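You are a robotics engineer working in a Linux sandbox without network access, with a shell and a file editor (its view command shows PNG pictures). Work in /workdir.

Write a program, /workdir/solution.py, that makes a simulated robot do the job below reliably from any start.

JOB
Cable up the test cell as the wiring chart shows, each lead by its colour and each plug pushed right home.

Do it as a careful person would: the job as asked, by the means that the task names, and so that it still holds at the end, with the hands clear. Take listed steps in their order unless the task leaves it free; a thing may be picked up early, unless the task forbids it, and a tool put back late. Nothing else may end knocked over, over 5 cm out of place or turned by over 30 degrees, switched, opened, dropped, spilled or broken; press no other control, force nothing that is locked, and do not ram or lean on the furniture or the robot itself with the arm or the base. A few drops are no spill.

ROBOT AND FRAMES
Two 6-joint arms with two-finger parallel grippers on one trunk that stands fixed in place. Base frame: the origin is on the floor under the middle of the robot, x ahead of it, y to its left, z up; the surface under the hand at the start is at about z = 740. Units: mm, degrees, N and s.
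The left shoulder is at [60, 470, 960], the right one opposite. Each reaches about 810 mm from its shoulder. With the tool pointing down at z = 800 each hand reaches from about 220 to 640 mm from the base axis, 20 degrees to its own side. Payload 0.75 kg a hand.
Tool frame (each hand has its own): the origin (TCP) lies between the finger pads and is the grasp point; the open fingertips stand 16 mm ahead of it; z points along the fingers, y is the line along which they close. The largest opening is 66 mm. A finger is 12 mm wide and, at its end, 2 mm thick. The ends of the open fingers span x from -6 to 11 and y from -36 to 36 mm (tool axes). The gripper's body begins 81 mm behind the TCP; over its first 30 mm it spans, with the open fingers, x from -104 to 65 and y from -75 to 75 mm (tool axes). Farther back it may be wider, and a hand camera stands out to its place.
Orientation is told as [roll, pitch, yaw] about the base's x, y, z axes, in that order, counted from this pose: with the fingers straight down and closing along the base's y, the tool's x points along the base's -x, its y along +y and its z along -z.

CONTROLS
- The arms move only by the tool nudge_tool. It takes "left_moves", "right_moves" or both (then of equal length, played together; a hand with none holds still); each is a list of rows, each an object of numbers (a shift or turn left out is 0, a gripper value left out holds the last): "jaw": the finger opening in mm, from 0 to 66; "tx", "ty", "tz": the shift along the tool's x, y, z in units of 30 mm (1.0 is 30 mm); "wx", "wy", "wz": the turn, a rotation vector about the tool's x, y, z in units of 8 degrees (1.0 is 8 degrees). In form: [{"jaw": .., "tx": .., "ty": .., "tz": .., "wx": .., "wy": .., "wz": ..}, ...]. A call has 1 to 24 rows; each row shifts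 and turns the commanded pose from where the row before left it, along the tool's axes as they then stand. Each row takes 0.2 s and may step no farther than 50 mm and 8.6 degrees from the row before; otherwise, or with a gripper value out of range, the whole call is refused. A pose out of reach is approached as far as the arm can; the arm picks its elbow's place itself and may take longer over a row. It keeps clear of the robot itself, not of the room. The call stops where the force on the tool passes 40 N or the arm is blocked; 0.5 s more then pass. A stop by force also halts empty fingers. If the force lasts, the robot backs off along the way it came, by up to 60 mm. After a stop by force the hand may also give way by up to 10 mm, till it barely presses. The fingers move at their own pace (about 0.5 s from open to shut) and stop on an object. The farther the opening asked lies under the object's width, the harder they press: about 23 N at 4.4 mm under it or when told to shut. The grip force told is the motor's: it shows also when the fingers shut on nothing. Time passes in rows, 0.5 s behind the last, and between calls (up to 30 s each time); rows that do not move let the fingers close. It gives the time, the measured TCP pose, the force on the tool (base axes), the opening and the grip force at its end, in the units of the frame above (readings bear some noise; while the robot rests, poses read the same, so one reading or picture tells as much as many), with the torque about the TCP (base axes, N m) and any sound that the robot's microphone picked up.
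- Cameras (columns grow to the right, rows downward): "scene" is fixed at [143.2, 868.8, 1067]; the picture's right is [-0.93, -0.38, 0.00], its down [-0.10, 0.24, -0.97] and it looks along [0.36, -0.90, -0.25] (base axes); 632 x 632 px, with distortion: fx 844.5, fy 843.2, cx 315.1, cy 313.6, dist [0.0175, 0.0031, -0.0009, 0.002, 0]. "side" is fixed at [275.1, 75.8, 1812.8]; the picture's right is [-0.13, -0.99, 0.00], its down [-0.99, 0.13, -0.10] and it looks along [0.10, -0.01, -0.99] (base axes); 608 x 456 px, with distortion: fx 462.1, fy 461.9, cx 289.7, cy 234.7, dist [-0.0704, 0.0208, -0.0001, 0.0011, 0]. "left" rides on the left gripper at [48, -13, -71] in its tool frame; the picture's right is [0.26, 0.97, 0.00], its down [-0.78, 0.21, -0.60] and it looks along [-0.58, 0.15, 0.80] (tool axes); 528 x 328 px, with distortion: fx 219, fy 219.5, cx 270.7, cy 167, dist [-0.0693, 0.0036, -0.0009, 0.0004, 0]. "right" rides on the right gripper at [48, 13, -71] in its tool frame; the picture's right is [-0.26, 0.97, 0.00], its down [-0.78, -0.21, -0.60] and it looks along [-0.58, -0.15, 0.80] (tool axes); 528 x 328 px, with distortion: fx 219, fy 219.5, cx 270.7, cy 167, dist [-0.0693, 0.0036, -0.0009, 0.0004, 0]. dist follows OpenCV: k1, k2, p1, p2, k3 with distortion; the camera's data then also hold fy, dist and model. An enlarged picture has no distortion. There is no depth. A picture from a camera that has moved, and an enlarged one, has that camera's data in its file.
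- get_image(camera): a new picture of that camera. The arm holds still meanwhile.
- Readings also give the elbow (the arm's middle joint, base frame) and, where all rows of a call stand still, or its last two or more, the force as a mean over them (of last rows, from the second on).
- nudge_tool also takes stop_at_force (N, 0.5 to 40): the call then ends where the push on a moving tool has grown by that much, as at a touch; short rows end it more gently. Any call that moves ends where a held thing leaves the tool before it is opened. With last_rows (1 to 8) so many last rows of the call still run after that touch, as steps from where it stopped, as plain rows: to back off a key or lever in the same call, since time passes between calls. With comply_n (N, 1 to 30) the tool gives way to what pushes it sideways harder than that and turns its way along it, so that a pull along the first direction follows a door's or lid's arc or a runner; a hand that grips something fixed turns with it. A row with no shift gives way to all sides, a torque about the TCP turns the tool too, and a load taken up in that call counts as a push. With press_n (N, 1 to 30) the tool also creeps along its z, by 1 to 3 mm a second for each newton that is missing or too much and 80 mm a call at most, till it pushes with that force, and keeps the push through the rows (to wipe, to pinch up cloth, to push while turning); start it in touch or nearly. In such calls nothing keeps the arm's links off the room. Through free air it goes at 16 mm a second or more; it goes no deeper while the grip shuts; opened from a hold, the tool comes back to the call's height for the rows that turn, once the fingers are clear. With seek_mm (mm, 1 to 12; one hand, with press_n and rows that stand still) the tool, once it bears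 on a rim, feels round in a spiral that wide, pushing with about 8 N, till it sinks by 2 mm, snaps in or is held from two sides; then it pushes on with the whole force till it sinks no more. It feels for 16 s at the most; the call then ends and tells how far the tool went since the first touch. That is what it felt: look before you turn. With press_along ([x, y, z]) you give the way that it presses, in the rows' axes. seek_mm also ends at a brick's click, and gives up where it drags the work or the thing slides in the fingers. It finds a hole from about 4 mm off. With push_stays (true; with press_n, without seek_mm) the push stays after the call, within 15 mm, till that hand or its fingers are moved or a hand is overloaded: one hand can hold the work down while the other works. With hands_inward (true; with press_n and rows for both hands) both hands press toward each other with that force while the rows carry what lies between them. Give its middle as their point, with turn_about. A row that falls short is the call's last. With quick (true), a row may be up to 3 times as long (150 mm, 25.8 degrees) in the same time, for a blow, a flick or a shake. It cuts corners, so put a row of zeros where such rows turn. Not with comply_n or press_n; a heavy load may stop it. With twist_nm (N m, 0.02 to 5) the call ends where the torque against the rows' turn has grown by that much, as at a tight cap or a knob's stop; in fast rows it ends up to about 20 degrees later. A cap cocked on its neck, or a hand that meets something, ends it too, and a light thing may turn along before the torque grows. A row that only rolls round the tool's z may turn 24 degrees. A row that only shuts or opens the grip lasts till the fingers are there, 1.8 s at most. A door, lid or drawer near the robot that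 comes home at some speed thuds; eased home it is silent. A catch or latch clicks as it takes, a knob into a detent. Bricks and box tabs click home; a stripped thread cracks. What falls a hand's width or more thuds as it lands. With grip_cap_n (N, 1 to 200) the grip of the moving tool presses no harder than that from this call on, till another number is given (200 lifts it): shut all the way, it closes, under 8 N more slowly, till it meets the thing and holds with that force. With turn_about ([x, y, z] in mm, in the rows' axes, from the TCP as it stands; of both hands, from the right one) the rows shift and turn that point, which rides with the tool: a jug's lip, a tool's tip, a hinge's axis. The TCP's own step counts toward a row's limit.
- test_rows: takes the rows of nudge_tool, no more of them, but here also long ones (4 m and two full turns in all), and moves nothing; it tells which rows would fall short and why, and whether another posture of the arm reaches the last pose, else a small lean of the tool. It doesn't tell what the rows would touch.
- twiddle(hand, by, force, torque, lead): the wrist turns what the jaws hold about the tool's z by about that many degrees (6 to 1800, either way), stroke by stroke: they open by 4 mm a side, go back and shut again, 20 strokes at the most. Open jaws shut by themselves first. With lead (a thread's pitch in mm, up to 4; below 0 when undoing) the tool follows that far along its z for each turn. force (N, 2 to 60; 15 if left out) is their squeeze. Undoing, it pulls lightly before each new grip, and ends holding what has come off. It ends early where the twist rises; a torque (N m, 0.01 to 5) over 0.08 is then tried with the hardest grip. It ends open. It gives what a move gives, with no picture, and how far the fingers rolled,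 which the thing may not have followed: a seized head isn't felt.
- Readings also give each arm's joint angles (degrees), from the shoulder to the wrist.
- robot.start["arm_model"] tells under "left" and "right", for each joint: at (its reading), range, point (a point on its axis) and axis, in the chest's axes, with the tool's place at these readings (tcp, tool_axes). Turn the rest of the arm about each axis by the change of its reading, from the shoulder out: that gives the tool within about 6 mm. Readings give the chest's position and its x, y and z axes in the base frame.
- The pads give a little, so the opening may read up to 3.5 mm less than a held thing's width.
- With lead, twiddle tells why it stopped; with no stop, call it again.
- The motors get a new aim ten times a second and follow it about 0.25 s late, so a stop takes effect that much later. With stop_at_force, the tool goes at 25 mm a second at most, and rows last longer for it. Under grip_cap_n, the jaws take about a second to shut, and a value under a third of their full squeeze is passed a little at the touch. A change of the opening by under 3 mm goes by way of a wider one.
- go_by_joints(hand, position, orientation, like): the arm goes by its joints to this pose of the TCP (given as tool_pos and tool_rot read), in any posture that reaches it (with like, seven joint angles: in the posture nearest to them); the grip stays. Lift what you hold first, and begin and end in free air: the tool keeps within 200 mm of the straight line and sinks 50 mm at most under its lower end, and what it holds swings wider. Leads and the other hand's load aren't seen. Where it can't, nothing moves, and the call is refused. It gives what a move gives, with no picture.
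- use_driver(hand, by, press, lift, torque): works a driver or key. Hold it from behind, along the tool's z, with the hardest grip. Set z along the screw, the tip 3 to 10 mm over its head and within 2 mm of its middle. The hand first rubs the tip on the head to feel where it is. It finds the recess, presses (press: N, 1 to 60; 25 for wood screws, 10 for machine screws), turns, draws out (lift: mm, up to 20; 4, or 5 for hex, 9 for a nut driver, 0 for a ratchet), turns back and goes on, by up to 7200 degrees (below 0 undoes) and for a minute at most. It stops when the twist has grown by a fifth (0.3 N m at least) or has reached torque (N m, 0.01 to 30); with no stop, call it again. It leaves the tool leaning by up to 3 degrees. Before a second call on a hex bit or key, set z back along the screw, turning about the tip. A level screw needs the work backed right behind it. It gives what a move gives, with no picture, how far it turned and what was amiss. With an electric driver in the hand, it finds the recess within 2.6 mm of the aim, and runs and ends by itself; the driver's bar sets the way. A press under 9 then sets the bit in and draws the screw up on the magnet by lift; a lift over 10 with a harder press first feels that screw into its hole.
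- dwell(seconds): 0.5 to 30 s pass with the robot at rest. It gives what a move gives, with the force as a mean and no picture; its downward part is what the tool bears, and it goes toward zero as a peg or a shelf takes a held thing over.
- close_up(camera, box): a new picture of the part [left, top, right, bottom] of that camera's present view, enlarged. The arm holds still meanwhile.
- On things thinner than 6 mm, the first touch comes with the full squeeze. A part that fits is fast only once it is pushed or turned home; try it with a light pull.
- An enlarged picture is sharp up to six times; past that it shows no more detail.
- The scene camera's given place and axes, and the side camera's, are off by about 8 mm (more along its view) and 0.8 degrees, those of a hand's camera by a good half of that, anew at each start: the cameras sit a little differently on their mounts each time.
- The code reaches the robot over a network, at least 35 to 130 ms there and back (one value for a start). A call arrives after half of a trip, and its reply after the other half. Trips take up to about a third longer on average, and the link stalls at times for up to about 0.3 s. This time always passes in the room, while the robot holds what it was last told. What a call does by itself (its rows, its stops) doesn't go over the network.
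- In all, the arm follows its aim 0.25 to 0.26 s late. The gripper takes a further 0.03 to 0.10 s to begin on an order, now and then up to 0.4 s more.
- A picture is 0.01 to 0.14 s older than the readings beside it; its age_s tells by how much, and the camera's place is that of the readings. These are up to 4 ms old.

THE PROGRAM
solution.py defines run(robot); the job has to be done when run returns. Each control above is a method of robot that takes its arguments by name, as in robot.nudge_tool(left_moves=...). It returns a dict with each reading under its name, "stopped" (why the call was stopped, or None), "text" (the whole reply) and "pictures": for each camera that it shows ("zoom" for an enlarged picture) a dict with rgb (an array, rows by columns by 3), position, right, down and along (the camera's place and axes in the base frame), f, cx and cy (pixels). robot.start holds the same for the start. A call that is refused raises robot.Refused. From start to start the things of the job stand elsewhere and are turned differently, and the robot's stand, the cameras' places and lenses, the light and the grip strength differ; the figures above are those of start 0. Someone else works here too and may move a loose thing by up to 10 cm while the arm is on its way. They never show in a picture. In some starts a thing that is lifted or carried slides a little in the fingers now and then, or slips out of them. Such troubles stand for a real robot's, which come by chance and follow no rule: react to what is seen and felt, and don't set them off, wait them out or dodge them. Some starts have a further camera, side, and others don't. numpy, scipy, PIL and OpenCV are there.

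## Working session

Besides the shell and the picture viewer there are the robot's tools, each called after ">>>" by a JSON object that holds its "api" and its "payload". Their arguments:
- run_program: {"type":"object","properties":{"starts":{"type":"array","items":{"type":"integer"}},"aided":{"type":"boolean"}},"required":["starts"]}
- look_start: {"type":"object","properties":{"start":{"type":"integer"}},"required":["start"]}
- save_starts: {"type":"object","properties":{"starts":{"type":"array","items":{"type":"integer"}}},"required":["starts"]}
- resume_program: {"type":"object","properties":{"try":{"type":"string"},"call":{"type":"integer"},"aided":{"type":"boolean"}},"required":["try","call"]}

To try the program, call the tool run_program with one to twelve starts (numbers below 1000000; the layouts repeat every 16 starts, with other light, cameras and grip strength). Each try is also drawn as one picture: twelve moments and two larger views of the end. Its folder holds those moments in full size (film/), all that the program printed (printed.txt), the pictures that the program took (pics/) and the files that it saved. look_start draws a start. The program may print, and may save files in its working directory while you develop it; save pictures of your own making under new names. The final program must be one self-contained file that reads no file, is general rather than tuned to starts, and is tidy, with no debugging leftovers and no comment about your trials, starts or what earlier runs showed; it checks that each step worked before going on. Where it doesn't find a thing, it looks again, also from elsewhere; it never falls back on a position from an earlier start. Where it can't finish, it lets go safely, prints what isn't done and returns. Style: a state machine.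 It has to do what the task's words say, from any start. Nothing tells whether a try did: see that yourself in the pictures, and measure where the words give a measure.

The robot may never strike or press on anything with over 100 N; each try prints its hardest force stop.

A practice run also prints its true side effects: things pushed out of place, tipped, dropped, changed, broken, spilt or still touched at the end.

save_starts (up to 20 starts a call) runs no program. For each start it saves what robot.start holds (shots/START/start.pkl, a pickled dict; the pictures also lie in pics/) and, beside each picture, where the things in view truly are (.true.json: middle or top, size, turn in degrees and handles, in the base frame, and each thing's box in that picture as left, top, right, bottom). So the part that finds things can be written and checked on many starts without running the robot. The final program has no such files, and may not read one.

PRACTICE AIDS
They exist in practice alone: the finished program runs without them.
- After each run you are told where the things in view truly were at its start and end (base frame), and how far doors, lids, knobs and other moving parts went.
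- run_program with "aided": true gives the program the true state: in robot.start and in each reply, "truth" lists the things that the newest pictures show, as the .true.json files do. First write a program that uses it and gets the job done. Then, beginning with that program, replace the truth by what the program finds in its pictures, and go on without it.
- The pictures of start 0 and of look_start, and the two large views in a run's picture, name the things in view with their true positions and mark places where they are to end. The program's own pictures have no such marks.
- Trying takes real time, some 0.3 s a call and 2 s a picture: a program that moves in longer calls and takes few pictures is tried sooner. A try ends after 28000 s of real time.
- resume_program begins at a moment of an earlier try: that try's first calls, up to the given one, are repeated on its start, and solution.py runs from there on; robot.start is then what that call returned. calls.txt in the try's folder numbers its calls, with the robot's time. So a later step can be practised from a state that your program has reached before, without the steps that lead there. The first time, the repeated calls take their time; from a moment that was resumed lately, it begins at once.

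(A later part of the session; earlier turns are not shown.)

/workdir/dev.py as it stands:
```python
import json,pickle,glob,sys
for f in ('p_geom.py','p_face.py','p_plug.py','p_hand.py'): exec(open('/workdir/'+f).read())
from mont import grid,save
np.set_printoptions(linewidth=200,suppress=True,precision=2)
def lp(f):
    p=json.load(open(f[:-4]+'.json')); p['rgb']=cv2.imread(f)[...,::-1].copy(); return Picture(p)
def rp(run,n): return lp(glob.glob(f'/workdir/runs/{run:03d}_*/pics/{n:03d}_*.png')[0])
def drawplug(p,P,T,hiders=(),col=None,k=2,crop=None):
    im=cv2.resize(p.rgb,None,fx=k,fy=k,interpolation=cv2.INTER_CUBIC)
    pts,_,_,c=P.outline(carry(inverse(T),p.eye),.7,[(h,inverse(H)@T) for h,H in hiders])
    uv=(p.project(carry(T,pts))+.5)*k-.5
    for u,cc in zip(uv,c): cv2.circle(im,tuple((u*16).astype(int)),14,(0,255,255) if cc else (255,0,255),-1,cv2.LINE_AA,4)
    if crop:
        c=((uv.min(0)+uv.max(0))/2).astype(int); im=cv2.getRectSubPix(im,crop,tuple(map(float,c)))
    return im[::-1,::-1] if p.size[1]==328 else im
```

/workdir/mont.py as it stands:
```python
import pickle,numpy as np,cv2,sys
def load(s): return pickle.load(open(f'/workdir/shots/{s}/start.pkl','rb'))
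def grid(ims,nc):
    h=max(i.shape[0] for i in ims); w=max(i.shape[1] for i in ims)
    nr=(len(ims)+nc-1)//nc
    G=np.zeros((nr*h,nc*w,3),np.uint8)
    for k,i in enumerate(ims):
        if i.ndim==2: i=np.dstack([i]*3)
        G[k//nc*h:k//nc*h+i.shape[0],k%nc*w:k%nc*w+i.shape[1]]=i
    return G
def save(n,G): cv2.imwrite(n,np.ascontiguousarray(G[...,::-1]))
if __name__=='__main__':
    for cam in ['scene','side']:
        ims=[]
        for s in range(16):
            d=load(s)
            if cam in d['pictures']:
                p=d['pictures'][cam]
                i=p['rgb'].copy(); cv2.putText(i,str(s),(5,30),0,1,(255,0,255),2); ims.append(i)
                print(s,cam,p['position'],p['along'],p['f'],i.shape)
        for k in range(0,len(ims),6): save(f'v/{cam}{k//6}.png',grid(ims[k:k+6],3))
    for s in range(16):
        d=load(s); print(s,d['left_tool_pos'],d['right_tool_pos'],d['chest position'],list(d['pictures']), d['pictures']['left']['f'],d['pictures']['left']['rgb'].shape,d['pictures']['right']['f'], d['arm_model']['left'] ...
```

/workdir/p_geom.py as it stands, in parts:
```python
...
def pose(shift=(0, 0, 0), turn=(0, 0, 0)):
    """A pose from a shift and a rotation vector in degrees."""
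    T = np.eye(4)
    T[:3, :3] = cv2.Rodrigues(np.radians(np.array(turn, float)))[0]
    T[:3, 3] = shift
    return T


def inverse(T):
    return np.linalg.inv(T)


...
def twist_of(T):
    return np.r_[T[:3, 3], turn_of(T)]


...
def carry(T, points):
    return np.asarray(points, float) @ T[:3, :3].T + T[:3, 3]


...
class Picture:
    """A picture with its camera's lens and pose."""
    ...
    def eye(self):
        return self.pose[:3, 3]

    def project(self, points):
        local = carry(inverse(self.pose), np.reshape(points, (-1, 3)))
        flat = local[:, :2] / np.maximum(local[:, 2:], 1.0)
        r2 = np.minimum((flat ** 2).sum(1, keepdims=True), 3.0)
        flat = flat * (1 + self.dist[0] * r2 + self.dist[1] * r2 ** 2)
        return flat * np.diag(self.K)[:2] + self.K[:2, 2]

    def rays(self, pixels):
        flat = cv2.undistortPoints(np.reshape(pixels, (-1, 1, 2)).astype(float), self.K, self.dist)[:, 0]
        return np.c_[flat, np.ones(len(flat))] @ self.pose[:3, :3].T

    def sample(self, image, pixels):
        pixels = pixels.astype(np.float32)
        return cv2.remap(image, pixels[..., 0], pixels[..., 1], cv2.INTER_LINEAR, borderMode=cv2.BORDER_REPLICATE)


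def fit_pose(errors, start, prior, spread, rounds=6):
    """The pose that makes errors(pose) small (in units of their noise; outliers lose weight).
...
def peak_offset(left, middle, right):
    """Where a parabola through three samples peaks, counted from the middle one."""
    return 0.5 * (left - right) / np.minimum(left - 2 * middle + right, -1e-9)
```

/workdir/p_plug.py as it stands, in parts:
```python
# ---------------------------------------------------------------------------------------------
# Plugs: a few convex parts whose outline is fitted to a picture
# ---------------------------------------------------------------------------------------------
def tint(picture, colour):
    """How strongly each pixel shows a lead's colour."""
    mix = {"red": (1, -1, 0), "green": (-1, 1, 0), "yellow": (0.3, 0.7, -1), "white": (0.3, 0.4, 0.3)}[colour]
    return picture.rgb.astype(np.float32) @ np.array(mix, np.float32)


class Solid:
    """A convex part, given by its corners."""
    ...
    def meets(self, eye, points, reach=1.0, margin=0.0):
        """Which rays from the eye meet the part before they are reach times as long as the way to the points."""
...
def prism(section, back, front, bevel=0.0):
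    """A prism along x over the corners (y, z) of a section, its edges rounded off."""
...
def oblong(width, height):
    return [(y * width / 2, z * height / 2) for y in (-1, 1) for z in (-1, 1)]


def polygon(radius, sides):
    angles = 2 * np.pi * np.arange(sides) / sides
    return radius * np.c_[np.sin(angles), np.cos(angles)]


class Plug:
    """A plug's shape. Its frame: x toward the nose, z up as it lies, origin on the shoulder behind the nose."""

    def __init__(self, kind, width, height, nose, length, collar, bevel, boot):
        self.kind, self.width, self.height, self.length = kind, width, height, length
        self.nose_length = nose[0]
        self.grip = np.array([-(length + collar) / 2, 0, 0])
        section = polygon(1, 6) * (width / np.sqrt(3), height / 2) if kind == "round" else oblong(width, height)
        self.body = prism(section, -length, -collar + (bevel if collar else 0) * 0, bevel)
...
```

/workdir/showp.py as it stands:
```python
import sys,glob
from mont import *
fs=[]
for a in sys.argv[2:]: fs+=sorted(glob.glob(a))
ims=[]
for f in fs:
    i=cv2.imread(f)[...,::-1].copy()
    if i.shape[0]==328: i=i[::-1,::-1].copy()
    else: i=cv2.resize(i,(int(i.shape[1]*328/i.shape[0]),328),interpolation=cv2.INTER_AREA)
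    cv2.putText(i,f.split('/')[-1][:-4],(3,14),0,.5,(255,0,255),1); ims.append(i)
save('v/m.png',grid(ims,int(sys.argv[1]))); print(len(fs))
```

>>> {"api": "run_program", "payload": {"starts": [0,3,5]}}

```text
start 0: the program ran to its end; ended at 15 s after 20 calls; force stops 0; side effects: none; picture: runs/010_start0/film.png
truly, at the start (base frame, mm): red lead middle [357.0, 366.0, 743.0]; red plug middle [487.0, 315.0, 747.0], turned -130.0 degrees; red plug middle [429.0, 246.0, 747.0], turned -130.0 degrees; green lead middle [361.0, 183.0, 743.0]; green plug middle [500.0, 170.0, 747.0], turned -114.0 degrees; green plug middle [464.0, 88.0, 747.0], turned -114.0 degrees; white lead middle [326.0, -5.0, 743.0]; white plug middle [466.0, 1.0, 746.0], turned -106.0 degrees; white plug middle [441.0, -85.0, 746.0], turned -106.0 degrees; yellow lead middle [278.0, -182.0, 743.0]; yellow plug middle [410.0, -228.0, 746.0], turned -128.0 degrees; yellow plug middle [355.0, -299.0, 746.0], turned -128.0 degrees
truly, at the end (base frame, mm): red lead middle [357.0, 366.0, 743.0]; red plug middle [487.0, 315.0, 747.0], turned -130.0 degrees; red plug middle [429.0, 246.0, 747.0], turned -130.0 degrees; green lead middle [361.0, 183.0, 743.0]; green plug middle [500.0, 170.0, 747.0], turned -114.0 degrees; green plug middle [464.0, 88.0, 747.0], turned -114.0 degrees; white lead middle [326.0, -5.0, 743.0]; white plug middle [466.0, 1.0, 746.0], turned -106.0 degrees; white plug middle [441.0, -85.0, 746.0], turned -106.0 degrees; yellow lead middle [278.0, -182.0, 743.0]; yellow plug middle [410.0, -228.0, 746.0], turned -128.0 degrees; yellow plug middle [355.0, -299.0, 746.0], turned -128.0 degrees

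start 3: the program ran to its end; ended at 14 s after 20 calls; force stops 0; side effects: none; picture: runs/010_start3/film.png
truly, at the start (base frame, mm): red lead middle [343.0, 380.0, 743.0]; red plug middle [479.0, 345.0, 747.0], turned -123.0 degrees; red plug middle [430.0, 270.0, 747.0], turned -123.0 degrees; green lead middle [322.0, 156.0, 743.0]; green plug middle [455.0, 199.0, 747.0], turned -91.0 degrees; green plug middle [454.0, 109.0, 747.0], turned -91.0 degrees; white lead middle [256.0, -60.0, 743.0]; white plug middle [373.0, 18.0, 746.0], turned -75.0 degrees; white plug middle [396.0, -69.0, 746.0], turned -75.0 degrees; yellow lead middle [271.0, -342.0, 743.0]; yellow plug middle [378.0, -251.0, 746.0], turned -68.0 degrees; yellow plug middle [411.0, -334.0, 746.0], turned -68.0 degrees
truly, at the end (base frame, mm): red lead middle [343.0, 380.0, 743.0]; red plug middle [479.0, 345.0, 747.0], turned -123.0 degrees; red plug middle [430.0, 270.0, 747.0], turned -123.0 degrees; green lead middle [322.0, 156.0, 743.0]; green plug middle [455.0, 199.0, 747.0], turned -91.0 degrees; green plug middle [454.0, 109.0, 747.0], turned -91.0 degrees; white lead middle [256.0, -60.0, 743.0]; white plug middle [373.0, 18.0, 746.0], turned -75.0 degrees; white plug middle [396.0, -69.0, 746.0], turned -75.0 degrees; yellow lead middle [271.0, -342.0, 743.0]; yellow plug middle [378.0, -251.0, 746.0], turned -68.0 degrees; yellow plug middle [411.0, -334.0, 746.0], turned -68.0 degrees

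start 5: the program ran to its end; ended at 15 s after 20 calls; force stops 0; side effects: none; picture: runs/010_start5/film.png
truly, at the start (base frame, mm): red lead middle [344.0, 225.0, 744.0]; red plug middle [457.0, 300.0, 747.0], turned -80.0 degrees; red plug middle [486.0, 213.0, 747.0], turned -72.0 degrees; green lead middle [298.0, 186.0, 743.0]; green plug middle [432.0, 163.0, 748.0], turned -116.0 degrees; green plug middle [397.0, 80.0, 747.0], turned -117.0 degrees; white lead middle [281.0, -59.0, 743.0]; white plug middle [398.0, 18.0, 746.0], turned -76.0 degrees; white plug middle [421.0, -69.0, 746.0], turned -76.0 degrees; yellow lead middle [306.0, -239.0, 743.0]; yellow plug middle [439.0, -285.0, 746.0], turned -128.0 degrees; yellow plug middle [384.0, -356.0, 746.0], turned -128.0 degrees
truly, at the end (base frame, mm): red lead middle [344.0, 225.0, 744.0]; red plug middle [457.0, 300.0, 747.0], turned -80.0 degrees; red plug middle [486.0, 213.0, 747.0], turned -72.0 degrees; green lead middle [298.0, 186.0, 743.0]; green plug middle [432.0, 163.0, 748.0], turned -116.0 degrees; green plug middle [397.0, 80.0, 747.0], turned -117.0 degrees; white lead middle [281.0, -59.0, 743.0]; white plug middle [398.0, 18.0, 746.0], turned -76.0 degrees; white plug middle [421.0, -69.0, 746.0], turned -76.0 degrees; yellow lead middle [306.0, -239.0, 743.0]; yellow plug middle [439.0, -285.0, 746.0], turned -128.0 degrees; yellow plug middle [384.0, -356.0, 746.0], turned -128.0 degrees
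```

```bash
cd /workdir && python - <<'E'
import json,glob
for s in range(16):
    zs=set()
    for f in glob.glob(f'shots/{s}/pics/*.true.json'):
        for t in json.load(open(f))['things']:
            if 'plug' in t['name']: zs.add(t['foot_top_z'][0])
    print(s,zs,end='; ')
E
python showp.py 4 'runs/010_start0/pics/*zoom.png'
```

```text
0 {740.0}; 1 {739.0, 740.0}; 2 {739.0, 740.0}; 3 {740.0}; 4 {739.0, 740.0}; 5 {740.0}; 6 {739.0, 740.0}; 7 {740.0}; 8 {739.0, 740.0}; 9 {739.0, 740.0}; 10 {740.0}; 11 {740.0}; 12 {740.0}; 13 {740.0}; 14 {740.0}; 15 {739.0, 740.0}; 12
```

View /workdir/v/m.png

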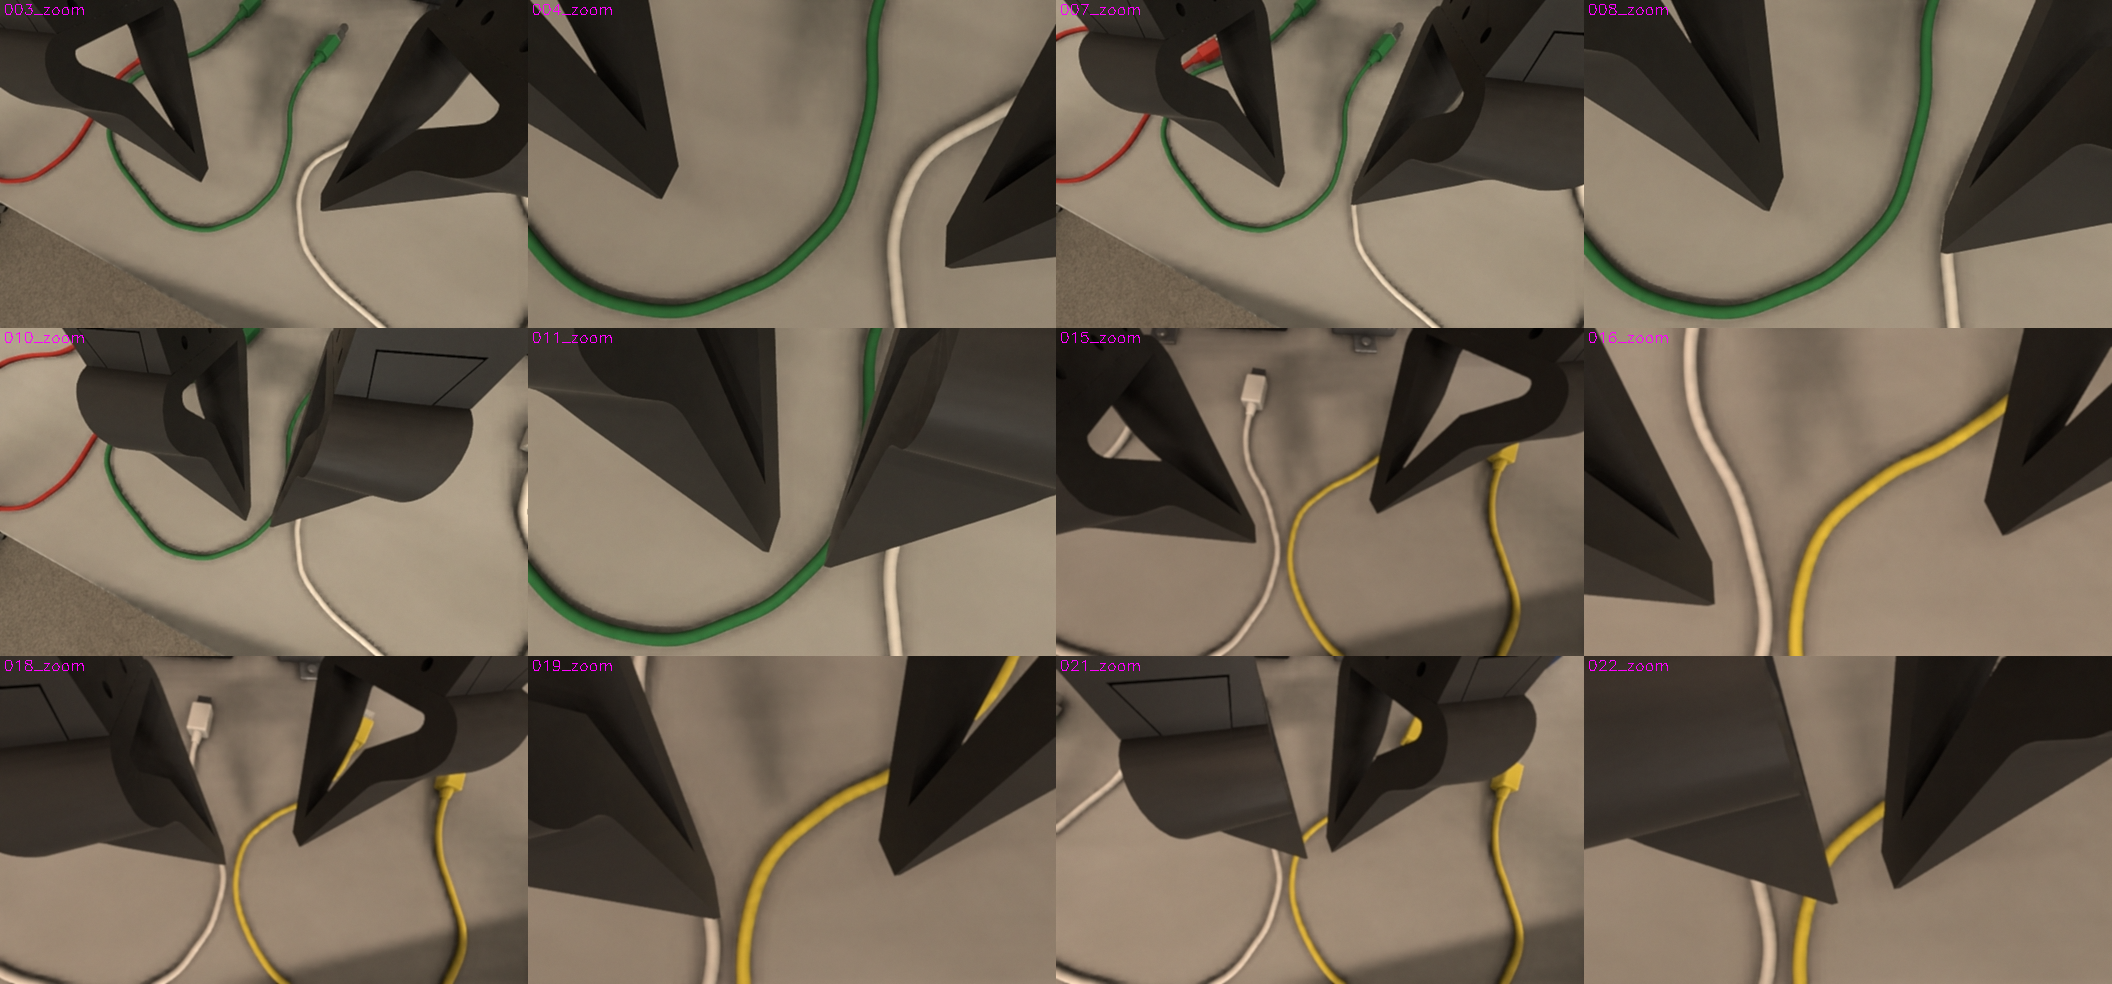

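```bash
cd /workdir && cat > fing1.py <<'E'
from dev import *
from scipy.optimize import least_squares
D=[]
for s in (0,3,5):
    for side,gap,read,pic in pickle.load(open(f'runs/010_start{s}/log.pkl','rb')):
        p=Picture(pic); p.pose=inverse(read)@p.pose
        if p.f>250: D.append((s,side,gap,p))
ims=[]
for s,side,gap,p in D:
    g=cv2.GaussianBlur(p.rgb.max(2).astype(np.float32),(0,0),.8)
    th=(np.percentile(g,10)+np.percentile(g,75))/2
    m=cv2.morphologyEx((g<th).astype(np.uint8),cv2.MORPH_OPEN,np.ones((3,3)))
    im=p.rgb.copy()
    cs,_=cv2.findContours(m,cv2.RETR_EXTERNAL,cv2.CHAIN_APPROX_NONE)
    print(s,side,gap,p.f,p.eye)
    for c in cs:
        if len(c)<200: continue
        q=cv2.approxPolyDP(c,1.5,True)[:,0]
        cv2.polylines(im,[q],True,(255,0,255),1)
        r=p.rays(q); P=p.eye+r*((16-p.eye[2])/r[:,2])[:,None]
        print('   ',[tuple(x) for x in P[(P[:,0]>-12)&(P[:,0]<16)&(np.abs(np.abs(P[:,1])-gap/2)<9)][:,:2].round(1).tolist()])
    ims.append(im[::-1,::-1])
save('v/m.png',grid(ims,3))
E
python fing1.py
```

```text
0 left 65.9 428.7 [ 48.99 -12.9  -71.51]
    []
    [(7.7, 29.4), (-2.2, 29.4), (7.7, 31.2)]
    [(7.6, -36.0), (7.2, -38.4), (-2.4, -35.7)]
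    []
0 left 40.2 428.7 [ 49.16 -12.8  -71.52]
    [(7.8, 16.6), (-1.2, 16.5), (-4.6, 17.7), (7.7, 18.4)]
    [(7.7, -22.9), (7.1, -26.0), (-10.7, -24.8), (-9.3, -24.3), (-10.7, -23.9), (-10.6, -23.4), (-8.5, -23.4), (-8.5, -24.1), (-6.4, -23.9), (-5.2, -23.3), (-5.8, -22.6), (-4.9, -22.4), (-3.4, -22.8), (-1.4, -22.4)]
    [(-3.4, -11.4)]
0 left 12.9 428.7 [ 49.07 -12.82 -71.54]
    [(7.7, 3.3), (-1.3, 3.2), (7.5, 5.5)]
    [(12.5, -4.5), (4.5, -8.9), (5.1, -9.5), (7.9, -9.2), (7.5, -11.6), (-0.1, -9.1), (5.0, -7.0), (8.6, -4.6), (11.6, -3.6)]
0 right 65.8 428.7 [ 47.89  12.   -71.53]
    [(0.4, -35.6), (10.3, -35.4), (10.6, -36.3)]
    [(9.8, 30.9), (9.7, 30.5), (-0.1, 30.2)]
0 right 40.0 428.7 [ 48.4   11.97 -71.62]
    [(10.5, -22.6), (10.5, -24.7), (1.4, -22.6)]
    [(10.6, 17.6), (-0.6, 17.4), (9.0, 21.8)]
0 right 12.9 428.7 [ 48.19  11.87 -71.75]
    [(10.2, -9.3), (10.3, -10.9), (-11.4, -9.4), (0.8, -9.2)]
    [(10.3, 4.1), (-1.3, 4.1), (-4.7, 3.0), (-6.9, 3.7), (4.5, 13.9), (6.6, 11.5), (7.1, 9.6), (10.1, 5.6)]
3 left 65.9 428.7 [ 48.62 -12.12 -71.74]
    [(12.3, 36.2), (1.4, 36.0), (-0.2, 36.8), (12.4, 37.7)]
    [(12.5, -40.8), (0.7, -40.5)]
    [(8.0, -35.6), (2.4, -36.5), (-3.7, -36.0), (-7.4, -33.2), (6.4, -33.9), (8.9, -33.2), (13.5, -32.9)]
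3 left 39.9 428.7 [ 48.71 -12.25 -71.68]
    [(12.3, 21.1), (1.3, 20.9), (11.7, 25.8)]
    [(1.1, -25.3), (11.9, -25.4), (12.5, -25.7), (12.6, -26.9)]
3 left 13.2 428.7 [ 48.55 -12.15 -71.67]
    [(12.1, 5.4), (1.7, 5.3), (12.2, 7.7)]
    [(-0.6, -9.7), (12.4, -9.8), (12.2, -12.0)]
3 right 66.0 428.7 [ 49.09  12.6  -71.39]
    []
    [(9.3, -35.7), (8.9, -39.3), (-1.9, -36.0), (-0.2, -35.4)]
    [(9.5, 34.8), (-1.0, 34.4), (8.8, 38.2)]
3 right 39.7 428.7 [ 49.36  12.45 -71.22]
    [(9.6, -22.1), (9.5, -24.0), (-0.4, -21.8)]
    [(9.9, 21.0), (8.6, 20.6), (-0.3, 20.4), (8.5, 25.3)]
3 right 12.8 428.7 [ 49.3   12.43 -71.17]
    [(9.1, -7.5), (9.7, -9.0), (-0.7, -7.5)]
    [(9.9, 6.5), (3.9, 6.0), (9.7, 8.0)]
5 left 66.3 428.7 [ 48.02 -13.12 -72.5 ]
    []
    [(5.6, 31.2), (-4.6, 31.3), (5.5, 34.1)]
    [(6.0, -34.9), (5.4, -38.0), (-4.0, -34.7)]
    []
5 left 40.1 428.7 [ 47.89 -13.15 -72.56]
    []
    [(5.8, 18.5), (-3.2, 18.1), (-6.6, 19.3), (5.7, 20.2)]
    [(5.4, -20.0), (1.3, -20.5), (6.2, -21.7), (5.9, -23.6), (-11.8, -16.5), (-10.4, -16.9), (-1.6, -16.4), (2.7, -17.1), (7.5, -19.2), (13.0, -20.1)]
5 left 13.0 428.7 [ 47.85 -13.15 -72.47]
    [(5.3, 4.4), (0.8, 2.8), (-5.4, 2.1), (-5.6, 4.7), (-6.3, 5.4), (2.7, 13.3), (6.2, 6.0)]
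    [(-6.1, -8.2), (6.0, -8.4), (5.8, -10.0), (2.7, -14.2)]
5 right 66.0 428.7 [ 48.52  13.95 -71.99]
    [(10.0, -28.7), (9.1, -34.5), (0.7, -28.9)]
    [(9.6, 31.6), (0.7, 31.4), (9.1, 34.3)]
5 right 40.1 428.7 [ 48.22  13.97 -72.  ]
    [(9.6, -16.9), (9.8, -17.8), (8.8, -21.9), (7.8, -24.1), (-2.4, -18.3), (1.4, -16.8)]
    [(9.4, 20.0), (-0.1, 19.7), (9.3, 21.3)]
5 right 12.9 428.7 [ 48.37  13.97 -72.17]
    [(9.4, -4.6), (9.4, -6.5), (6.6, -13.7), (-10.3, -8.4), (-7.5, -6.8), (-3.5, -6.1), (-2.1, -5.0), (1.2, -4.5)]
    [(9.7, 7.7), (-1.1, 7.3), (9.2, 9.4)]
```

View /workdir/v/m.png

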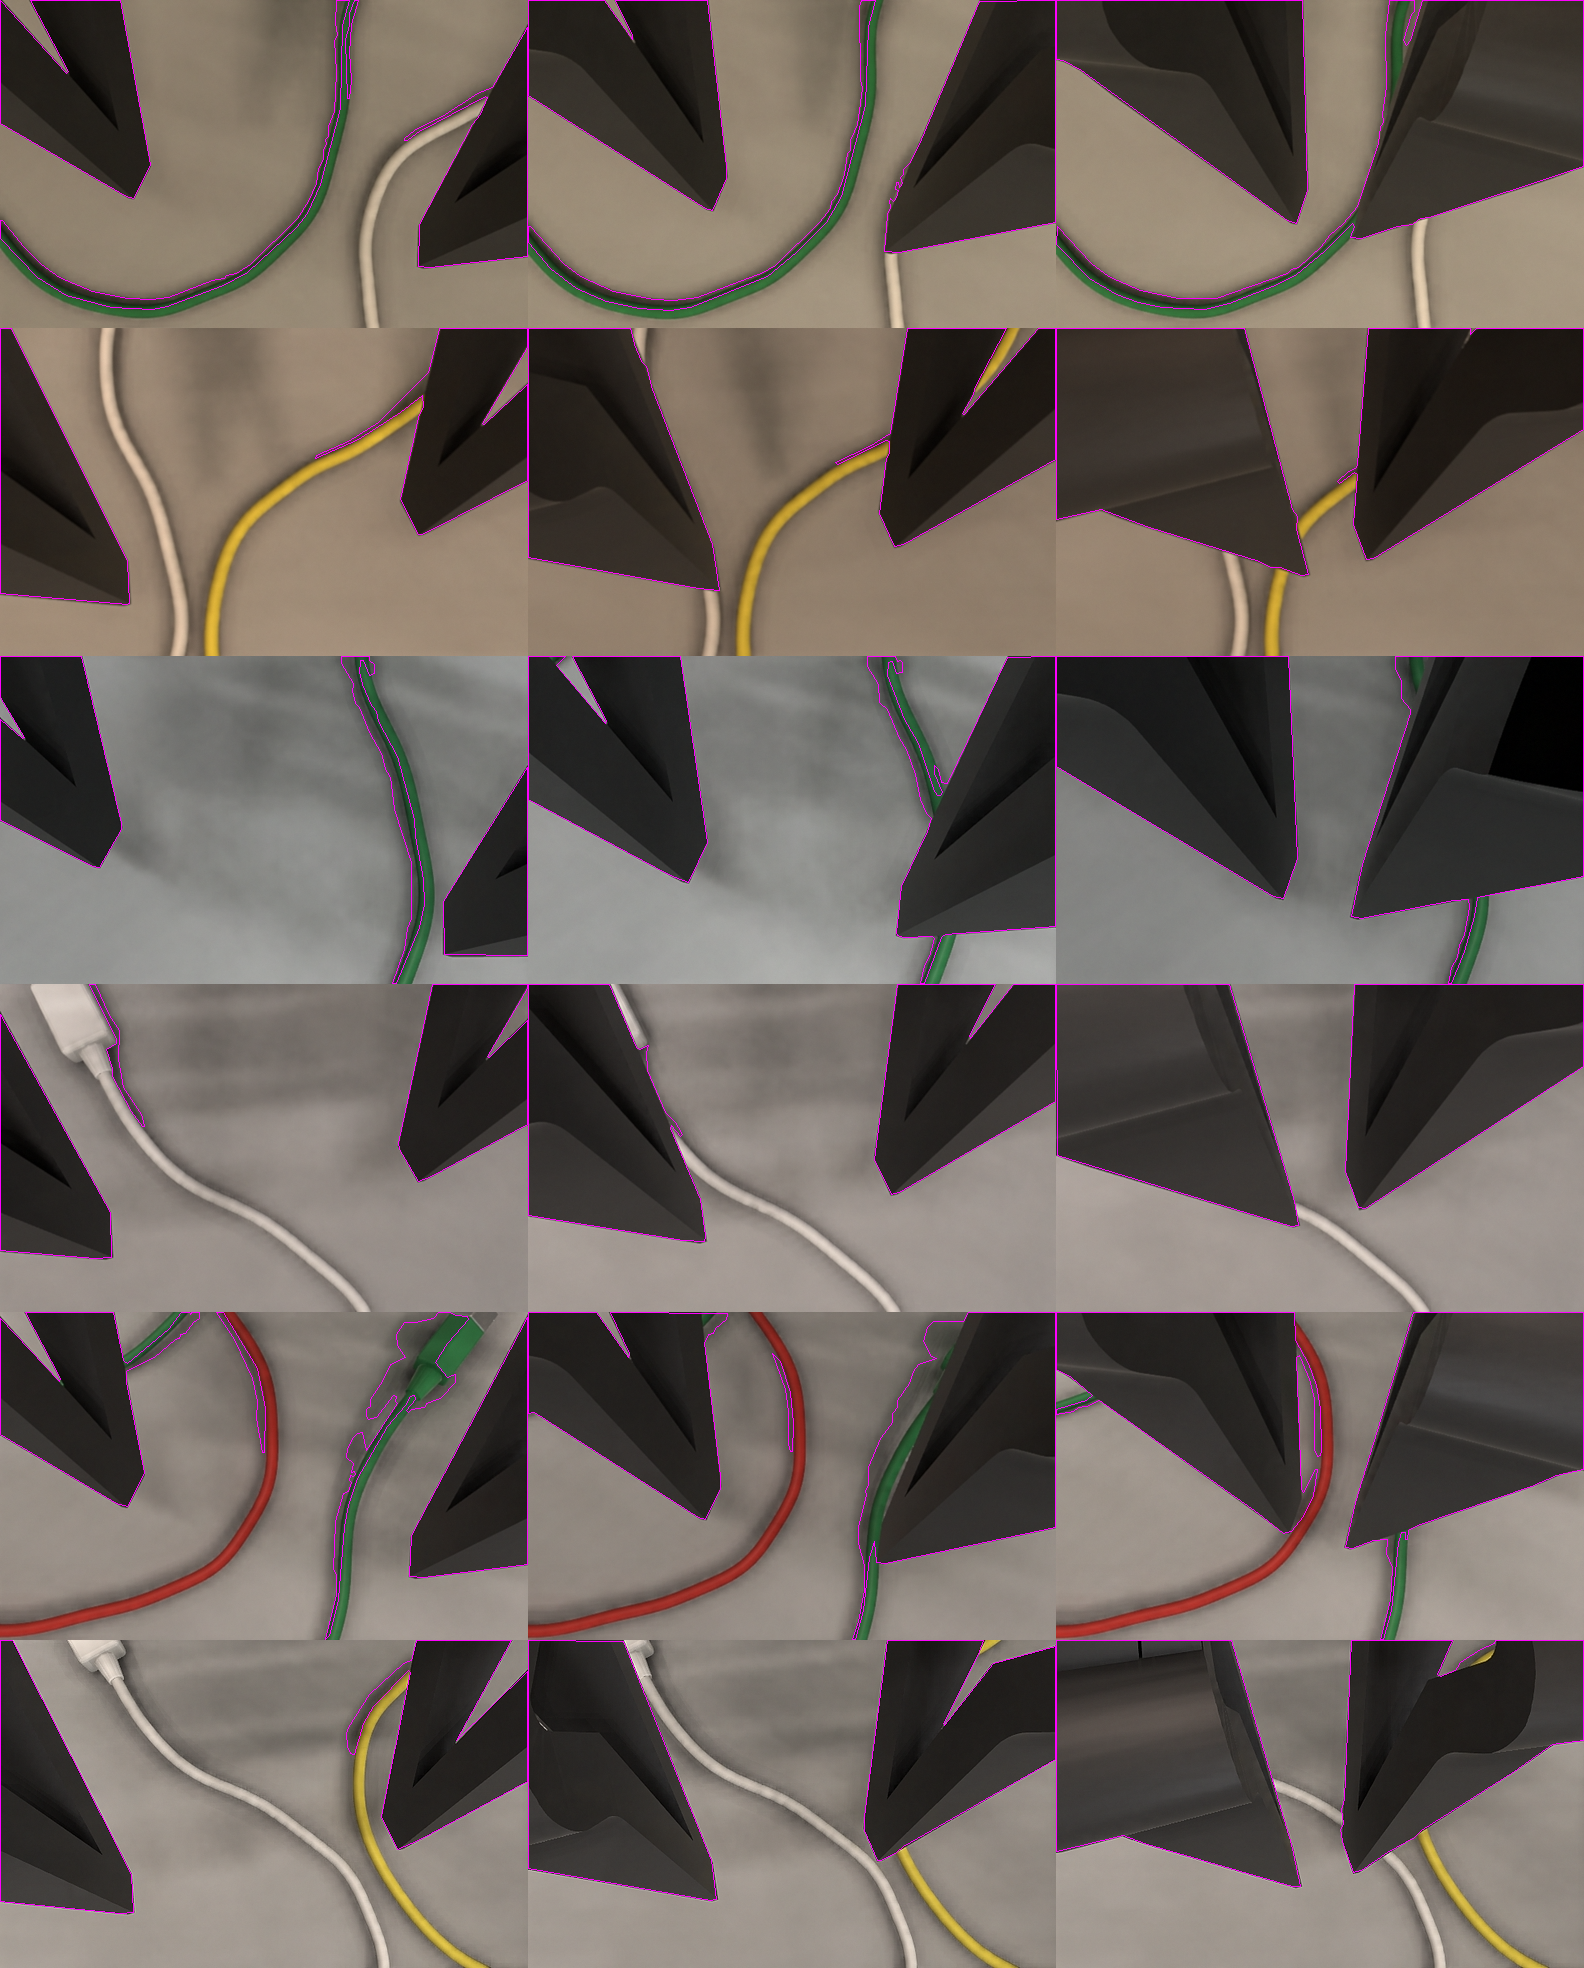

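```bash
cd /workdir && python - <<'E'
s=open('p_plug.py').read()
head=s[:s.index('class Plug:')]
head=head.replace('''# Plugs: a few convex parts whose outline is fitted to a picture''','''# Plugs and fingers: a few convex parts whose outline is fitted to a picture''')
head=head.replace('''    """How strongly each pixel shows a lead's colour."""
''','''    """How strongly each pixel shows that colour."""
    if colour == "black":
        return -40 * np.log(picture.rgb.max(2).astype(np.float32) + 10)
''')
body='''class Shape:
    """A thing of one colour. Its kinds tell their outline: points, directions, inner points, which are coloured."""

    colour = None

    def outline(self, eye):
        raise NotImplementedError

    def edges(self, picture, T, slack, hiders=()):
        """The picture's edges within slack mm of the outline at T: model points, pixels, normals and noise."""
        eye = carry(inverse(T), picture.eye)
        outline = self.outline(eye)
        pixels = picture.project(carry(T, outline[0]))
        shown = ((pixels > 3) & (pixels < picture.size - 4)).all(1)
        for hider in hiders:
            shown &= ~hider.meets(picture.eye, carry(T, outline[0]), margin=0.6)
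        points, ways, inner, coloured, pixels = (column[shown] for column in (*outline, pixels))
        if not shown.any():
            return points, pixels, pixels, np.zeros(0), 0
        sharpness = picture.f / np.linalg.norm(eye)
        along = picture.project(carry(T, points + 0.1 * ways)) - pixels
        along /= np.maximum(np.linalg.norm(along, axis=1, keepdims=True), 1e-9)
        normals = along[:, ::-1] * (1, -1)
        normals *= np.sign(((pixels - picture.project(carry(T, inner))) * normals).sum(1))[:, None]
        step = max(0.5, slack * sharpness / 24)
        count = int(np.ceil(max(slack * sharpness, 2.0) / step))
        offsets = np.arange(-count - 2, count + 3) * step
        grid = pixels[:, None] + offsets[:, None] * normals[:, None]
        blur = max(0.7, step)
        slopes = []
        for image in (tint(picture, self.colour), picture.grey):
            image = cv2.GaussianBlur(image, (0, 0), blur)
            profile = sum(picture.sample(image, grid + k * along[:, None]) for k in (-blur, 0, blur)) / 3
            slopes.append((profile[:, :-2] - profile[:, 2:]) / (2 * step) * blur)
        slope = np.where(coloured[:, None], slopes[0], np.abs(slopes[1]))
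        middle = slope[:, 1:-1]
        peaks = np.where((middle >= slope[:, :-2]) & (middle > slope[:, 2:]), middle, 0)
        best = (peaks * (1 - 0.5 * (offsets[2:-2] / offsets[-2]) ** 2)).argmax(1)
        rows = np.arange(len(best))
        strength = peaks[rows, best]
        shift = offsets[2 + best] + step * peak_offset(*(slope[rows, best + k] for k in range(3)))
        good = strength > 1.5
        noise = np.hypot(0.07 * sharpness, 0.3 + 3 / np.maximum(strength, 1)) * np.where(coloured, 1, 2)
        return points[good], (pixels + shift[:, None] * normals)[good], normals[good], noise[good], len(points)

    def refine(self, picture, guess, spread, slacks=(4, 3, 2, 1, 0.6), hiders=(), prior=None):
        """The pose whose outline fits the picture, and the share of the outline that lies on an edge."""
        T = guess
        for slack in slacks:
            points, pixels, normals, noise, count = self.edges(picture, T, slack, hiders)
            if len(points) < 12:
                return guess, 0.0

            def errors(P):
                return ((picture.project(carry(P, points)) - pixels) * normals).sum(1) / noise

            T = fit_pose(errors, T, guess if prior is None else prior, spread, 4)[0]
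        return T, (np.abs(errors(T)) < 2.5).sum() / count


class Fingers(Shape):
    """The two fingers at an opening, in the tool's frame."""

    colour = "black"

    def __init__(self, gap, m=(8.5, -2.0, 0.2, 0.2, 0.3, 1.0)):
        self.parts = [Solid([(x, side * (gap / 2 + y), 16 - back) for back in (0, 60)
                             for x in (m[0] + m[2] * back, m[1] - m[3] * back) for y in (0, m[5] + m[4] * back)])
                      for side in (-1, 1)]

    def outline(self, eye):
        points, ways = (np.concatenate(column) for column in zip(*(part.outline(eye, 1.0) for part in self.parts)))
        inner = np.array([part.corners.mean(0) for part in self.parts])[(points[:, 1] > 0).astype(int)]
        ends = points[:, 2] > -12
        return points[ends], ways[ends], inner[ends], ends[ends]

    def at(self, T):
        return [Solid(carry(T, part.corners)) for part in self.parts]


class Plug(Shape):
    """A plug. Its frame: x toward the nose, z up as it lies, origin on the shoulder behind the nose."""

    LENGTH = 28  # of the body, from the shoulder back

    def __init__(self, colour, width, height, nose, collar=0):
        self.colour, self.width, self.height, self.nose_length = colour, width, height, nose[0]
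        self.round = len(nose) == 2
        section = polygon(1, 6) * (width / np.sqrt(3), height / 2) if self.round else oblong(width, height)
        end = -self.LENGTH - 10
        self.coloured = [prism(section, -self.LENGTH, -collar, 0.65 if self.round else 1.85),
                         Solid([(x, *p) for x, r in ((-self.LENGTH, 4.45), (end, 2.95)) for p in polygon(r, 20)])]
        self.bare = [prism(polygon(nose[1] / 2, 20) if self.round else oblong(*nose[1:]), 0, nose[0])]
        if collar:
            self.bare.append(prism(section, -collar, 0))
        self.cord = prism(polygon(3.55, 8), end - 25, end + 0.5)

    def outline(self, eye):
        found = []
        for part in self.coloured + self.bare:
            points, ways = part.outline(eye, 0.7)
            shown = np.ones(len(points), bool)
            for other in self.coloured + self.bare + [self.cord]:
                if other is part:
                    continue
                if part in self.coloured and other in self.bare:
                    shown &= ~other.meets(eye, points, 0.999, -0.3)
                else:
                    shown &= ~other.meets(eye, points, 3.0, 0.3 if part in self.coloured or other in self.bare else 0.6)
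            found.append((points[shown], ways[shown], np.tile(part.corners.mean(0), (shown.sum(), 1)),
                          np.full(shown.sum(), part in self.coloured)))
        return [np.concatenate(column) for column in zip(*found)]
'''
open('p_plug_old.py','w').write(s)
open('p_plug.py','w').write(head+body)
d=open('dev.py').read()
d=d[:d.index('def drawplug')]+'''def draw(p,P,T,hiders=(),k=2,crop=None,im=None,col=None):
    if im is None: im=cv2.resize(p.rgb,None,fx=k,fy=k,interpolation=cv2.INTER_CUBIC)
    pts,_,_,c=P.outline(carry(inverse(T),p.eye)); W=carry(T,pts)
    sh=np.ones(len(W),bool)
    for h in hiders: sh&=~h.meets(p.eye,W,margin=.6)
    uv=(p.project(W)+.5)*k-.5
    for u,cc in zip(uv[sh],c[sh]): cv2.circle(im,tuple((u*16).astype(int)),14,col or ((0,255,255) if cc else (255,0,255)),-1,cv2.LINE_AA,4)
    if crop:
        c=((uv.min(0)+uv.max(0))/2).astype(int); im=cv2.getRectSubPix(im,crop,tuple(map(float,c)))
    return im
def up(im): return np.ascontiguousarray(im[::-1,::-1])
'''
open('dev.py','w').write(d)
E
cat > fing2.py <<'E'
from dev import *
from scipy.optimize import least_squares
D=[]
for s in (0,3,5):
    for side,gap,read,pic in pickle.load(open(f'runs/010_start{s}/log.pkl','rb')):
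        p=Picture(pic); p.pose=inverse(read)@p.pose
        if p.f>250: D.append((s,side,gap,p))
m=np.array([8.5,-2,.2,.2,.3,1.0]); X=np.zeros((6,6))
for h in range(6):
    s,side,gap,p=D[3*h]
    X[h]=twist_of(Fingers(gap,m).refine(p,np.eye(4),(7,7,7,.3,.3,.3),(12,8,5,3,2))[0])
print(X)
def lines(gap,m):
    out=[]
    for sd in(-1,1):
        P=lambda x,y,b:np.array([(m[0]+m[2]*b) if x else (m[1]-m[3]*b),sd*(gap/2+y*(m[5]+m[4]*b)),16-b])
        out+=[(P(x,y,0),P(x,y,30)) for x in(0,1) for y in(0,1)]+[(P(0,0,0),P(1,0,0)),(P(1,0,0),P(1,1,0)),(P(0,0,0),P(0,1,0)),(P(0,1,0),P(1,1,0))]
    return np.array(out)
for slack in (4,3,2,1,1,.6,.6):
    obs=[]
    for k,(s,side,gap,p) in enumerate(D):
        T=pose(X[k//3,:3],X[k//3,3:]); pts,px,n,noise,c=Fingers(gap,m).edges(p,T,slack)
        L=lines(gap,m); d=L[:,1]-L[:,0]; t=np.clip(((pts[:,None]-L[:,0])*d).sum(2)/(d*d).sum(1),0,1)
        i=np.linalg.norm(L[:,0]+t[...,None]*d-pts[:,None],axis=2).argmin(1); obs.append((i,t[np.arange(len(i)),i],px,n,noise))
    def f(x):
        mm=np.r_[8.5,x[:5]];XX=x[5:].reshape(6,6);e=[]
        for k,(s,side,gap,p) in enumerate(D):
            i,t,px,n,noise=obs[k];L=lines(gap,mm)[i];pts=L[:,0]+t[:,None]*(L[:,1]-L[:,0])
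            e.append(((p.project(carry(pose(XX[k//3,:3],XX[k//3,3:]),pts))-px)*n).sum(1)/noise)
        return np.r_[np.concatenate(e),(XX/[2,2,2,.15,.15,.15]).ravel()]
    r=least_squares(f,np.r_[m[1:],X.ravel()],loss='soft_l1'); m=np.r_[8.5,r.x[:5]];X=r.x[5:].reshape(6,6)
    print(m.round(3).tolist(),np.median(np.abs(r.fun)))
print(X)
save('v/m.png',grid([up(draw(p,Fingers(gap,m),pose(X[k//3,:3],X[k//3,3:]),k=1)) for k,(s,side,gap,p) in enumerate(D)][:12],3))
E
python fing2.py
```

```text
[[ -0.48  -3.54   0.94  -0.96  -1.91  -0.57]
 [  2.35  -2.01  -0.14   1.23  -1.64   1.13]
 [  9.62  -4.   -12.29  -0.79  -1.12  -0.32]
 [  4.02   0.96  -5.05   1.52  -1.9    0.52]
 [ -2.02  -2.29   0.53  -1.05  -1.89  -0.38]
 [ -1.53   0.8    8.35   1.51  -1.94   1.1 ]]
[8.5, -1.494, 0.217, 0.135, 0.39, 1.483] 0.7681393614372893
[8.5, -1.499, 0.214, 0.138, 0.408, 1.559] 0.7089511901510768
[8.5, -1.478, 0.214, 0.139, 0.408, 1.587] 0.7171909407176725
[8.5, -1.455, 0.213, 0.142, 0.41, 1.605] 0.6594777357221249
[8.5, -1.45, 0.212, 0.144, 0.413, 1.606] 0.6391474815862663
[8.5, -1.454, 0.211, 0.144, 0.415, 1.585] 0.5894984066549931
[8.5, -1.448, 0.212, 0.144, 0.414, 1.586] 0.5835192619187581
[[ -1.38  -3.16   1.4   -0.15   0.07  -0.2 ]
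 [  1.83  -2.63   0.05  -0.02  -0.04   0.6 ]
 [  8.97  -3.62 -11.98  -0.07  -0.08  -0.01]
 [  3.69   0.25  -5.18   0.16  -0.45  -0.13]
 [ -2.82  -1.79   0.47   0.06   0.24   0.11]
 [ -2.52   0.5    8.59   0.83   0.07   0.88]]
```

View /workdir/v/m.png

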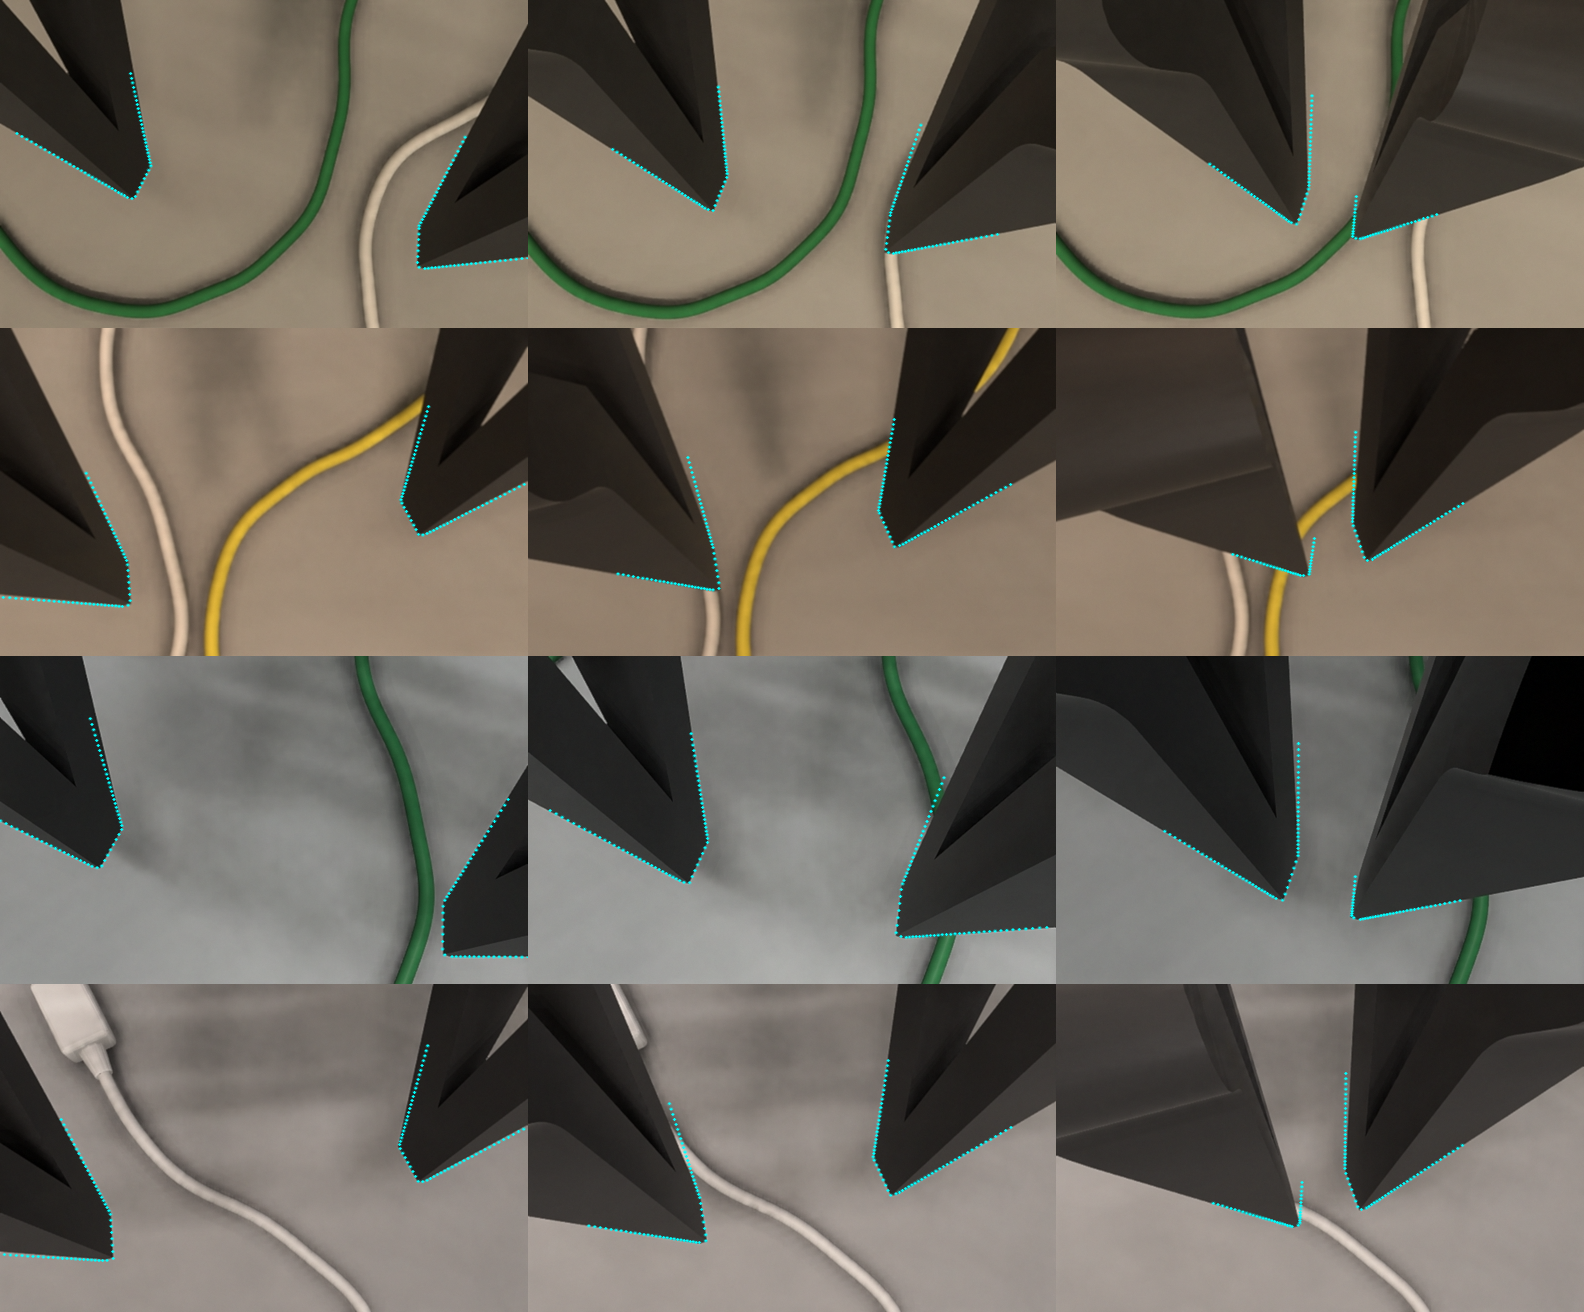

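```bash
cd /workdir && python - <<'E'
s=open('p_plug.py').read()
s=s.replace("for y in (0, m[5] + m[4] * back)])","for y in (m[6] * back, m[5] + m[4] * back)])")
open('p_plug.py','w').write(s)
s=open('fing2.py').read()
s=s.replace("m=np.array([8.5,-2,.2,.2,.3,1.0])","m=np.array([8.5,-1.5,.22,.22,.41,1.5,.08])").replace("y*(m[5]+m[4]*b)","(m[5]+m[4]*b if y else m[6]*b)")
s=s.replace("x[:5]","x[:6]").replace("x[5:]","x[6:]")
open('fing2.py','w').write(s)
E
python fing2.py
```

```text
[[ -1.71  -2.62   1.95   0.77   0.58   0.37]
 [  1.35  -3.15   0.57  -0.93   0.53   0.08]
 [  8.25  -3.32 -10.88   0.58   2.5    0.23]
 [  3.14  -0.36  -4.67  -1.05   0.3   -0.78]
 [ -3.26  -1.35   1.58   0.7    0.64   0.55]
 [ -2.58  -0.33   9.11  -0.7    0.38  -0.  ]]
[8.5, -1.364, 0.2, 0.354, 0.443, 1.753, 0.102] 0.4588235728955733
[8.5, -1.411, 0.199, 0.372, 0.446, 1.747, 0.106] 0.4348258167236537
[8.5, -1.429, 0.198, 0.37, 0.449, 1.727, 0.105] 0.44253505170320584
[8.5, -1.431, 0.198, 0.369, 0.448, 1.725, 0.105] 0.43911349141864425
[8.5, -1.431, 0.198, 0.369, 0.448, 1.727, 0.105] 0.43963621544806775
[8.5, -1.438, 0.198, 0.364, 0.449, 1.716, 0.103] 0.4154352157185016
[8.5, -1.432, 0.198, 0.364, 0.448, 1.723, 0.103] 0.42295641198792305
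[[ -1.45  -2.92   1.49   0.21   0.13  -0.05]
 [  1.8   -2.95   0.12  -0.57  -0.03   0.39]
 [  9.05  -3.5  -12.19   0.11  -0.23   0.01]
 [  3.57   0.02  -4.98  -0.21  -0.42  -0.29]
 [ -2.95  -1.59   0.69   0.24   0.31   0.18]
 [ -2.6    0.16   8.73   0.25   0.03   0.62]]
```

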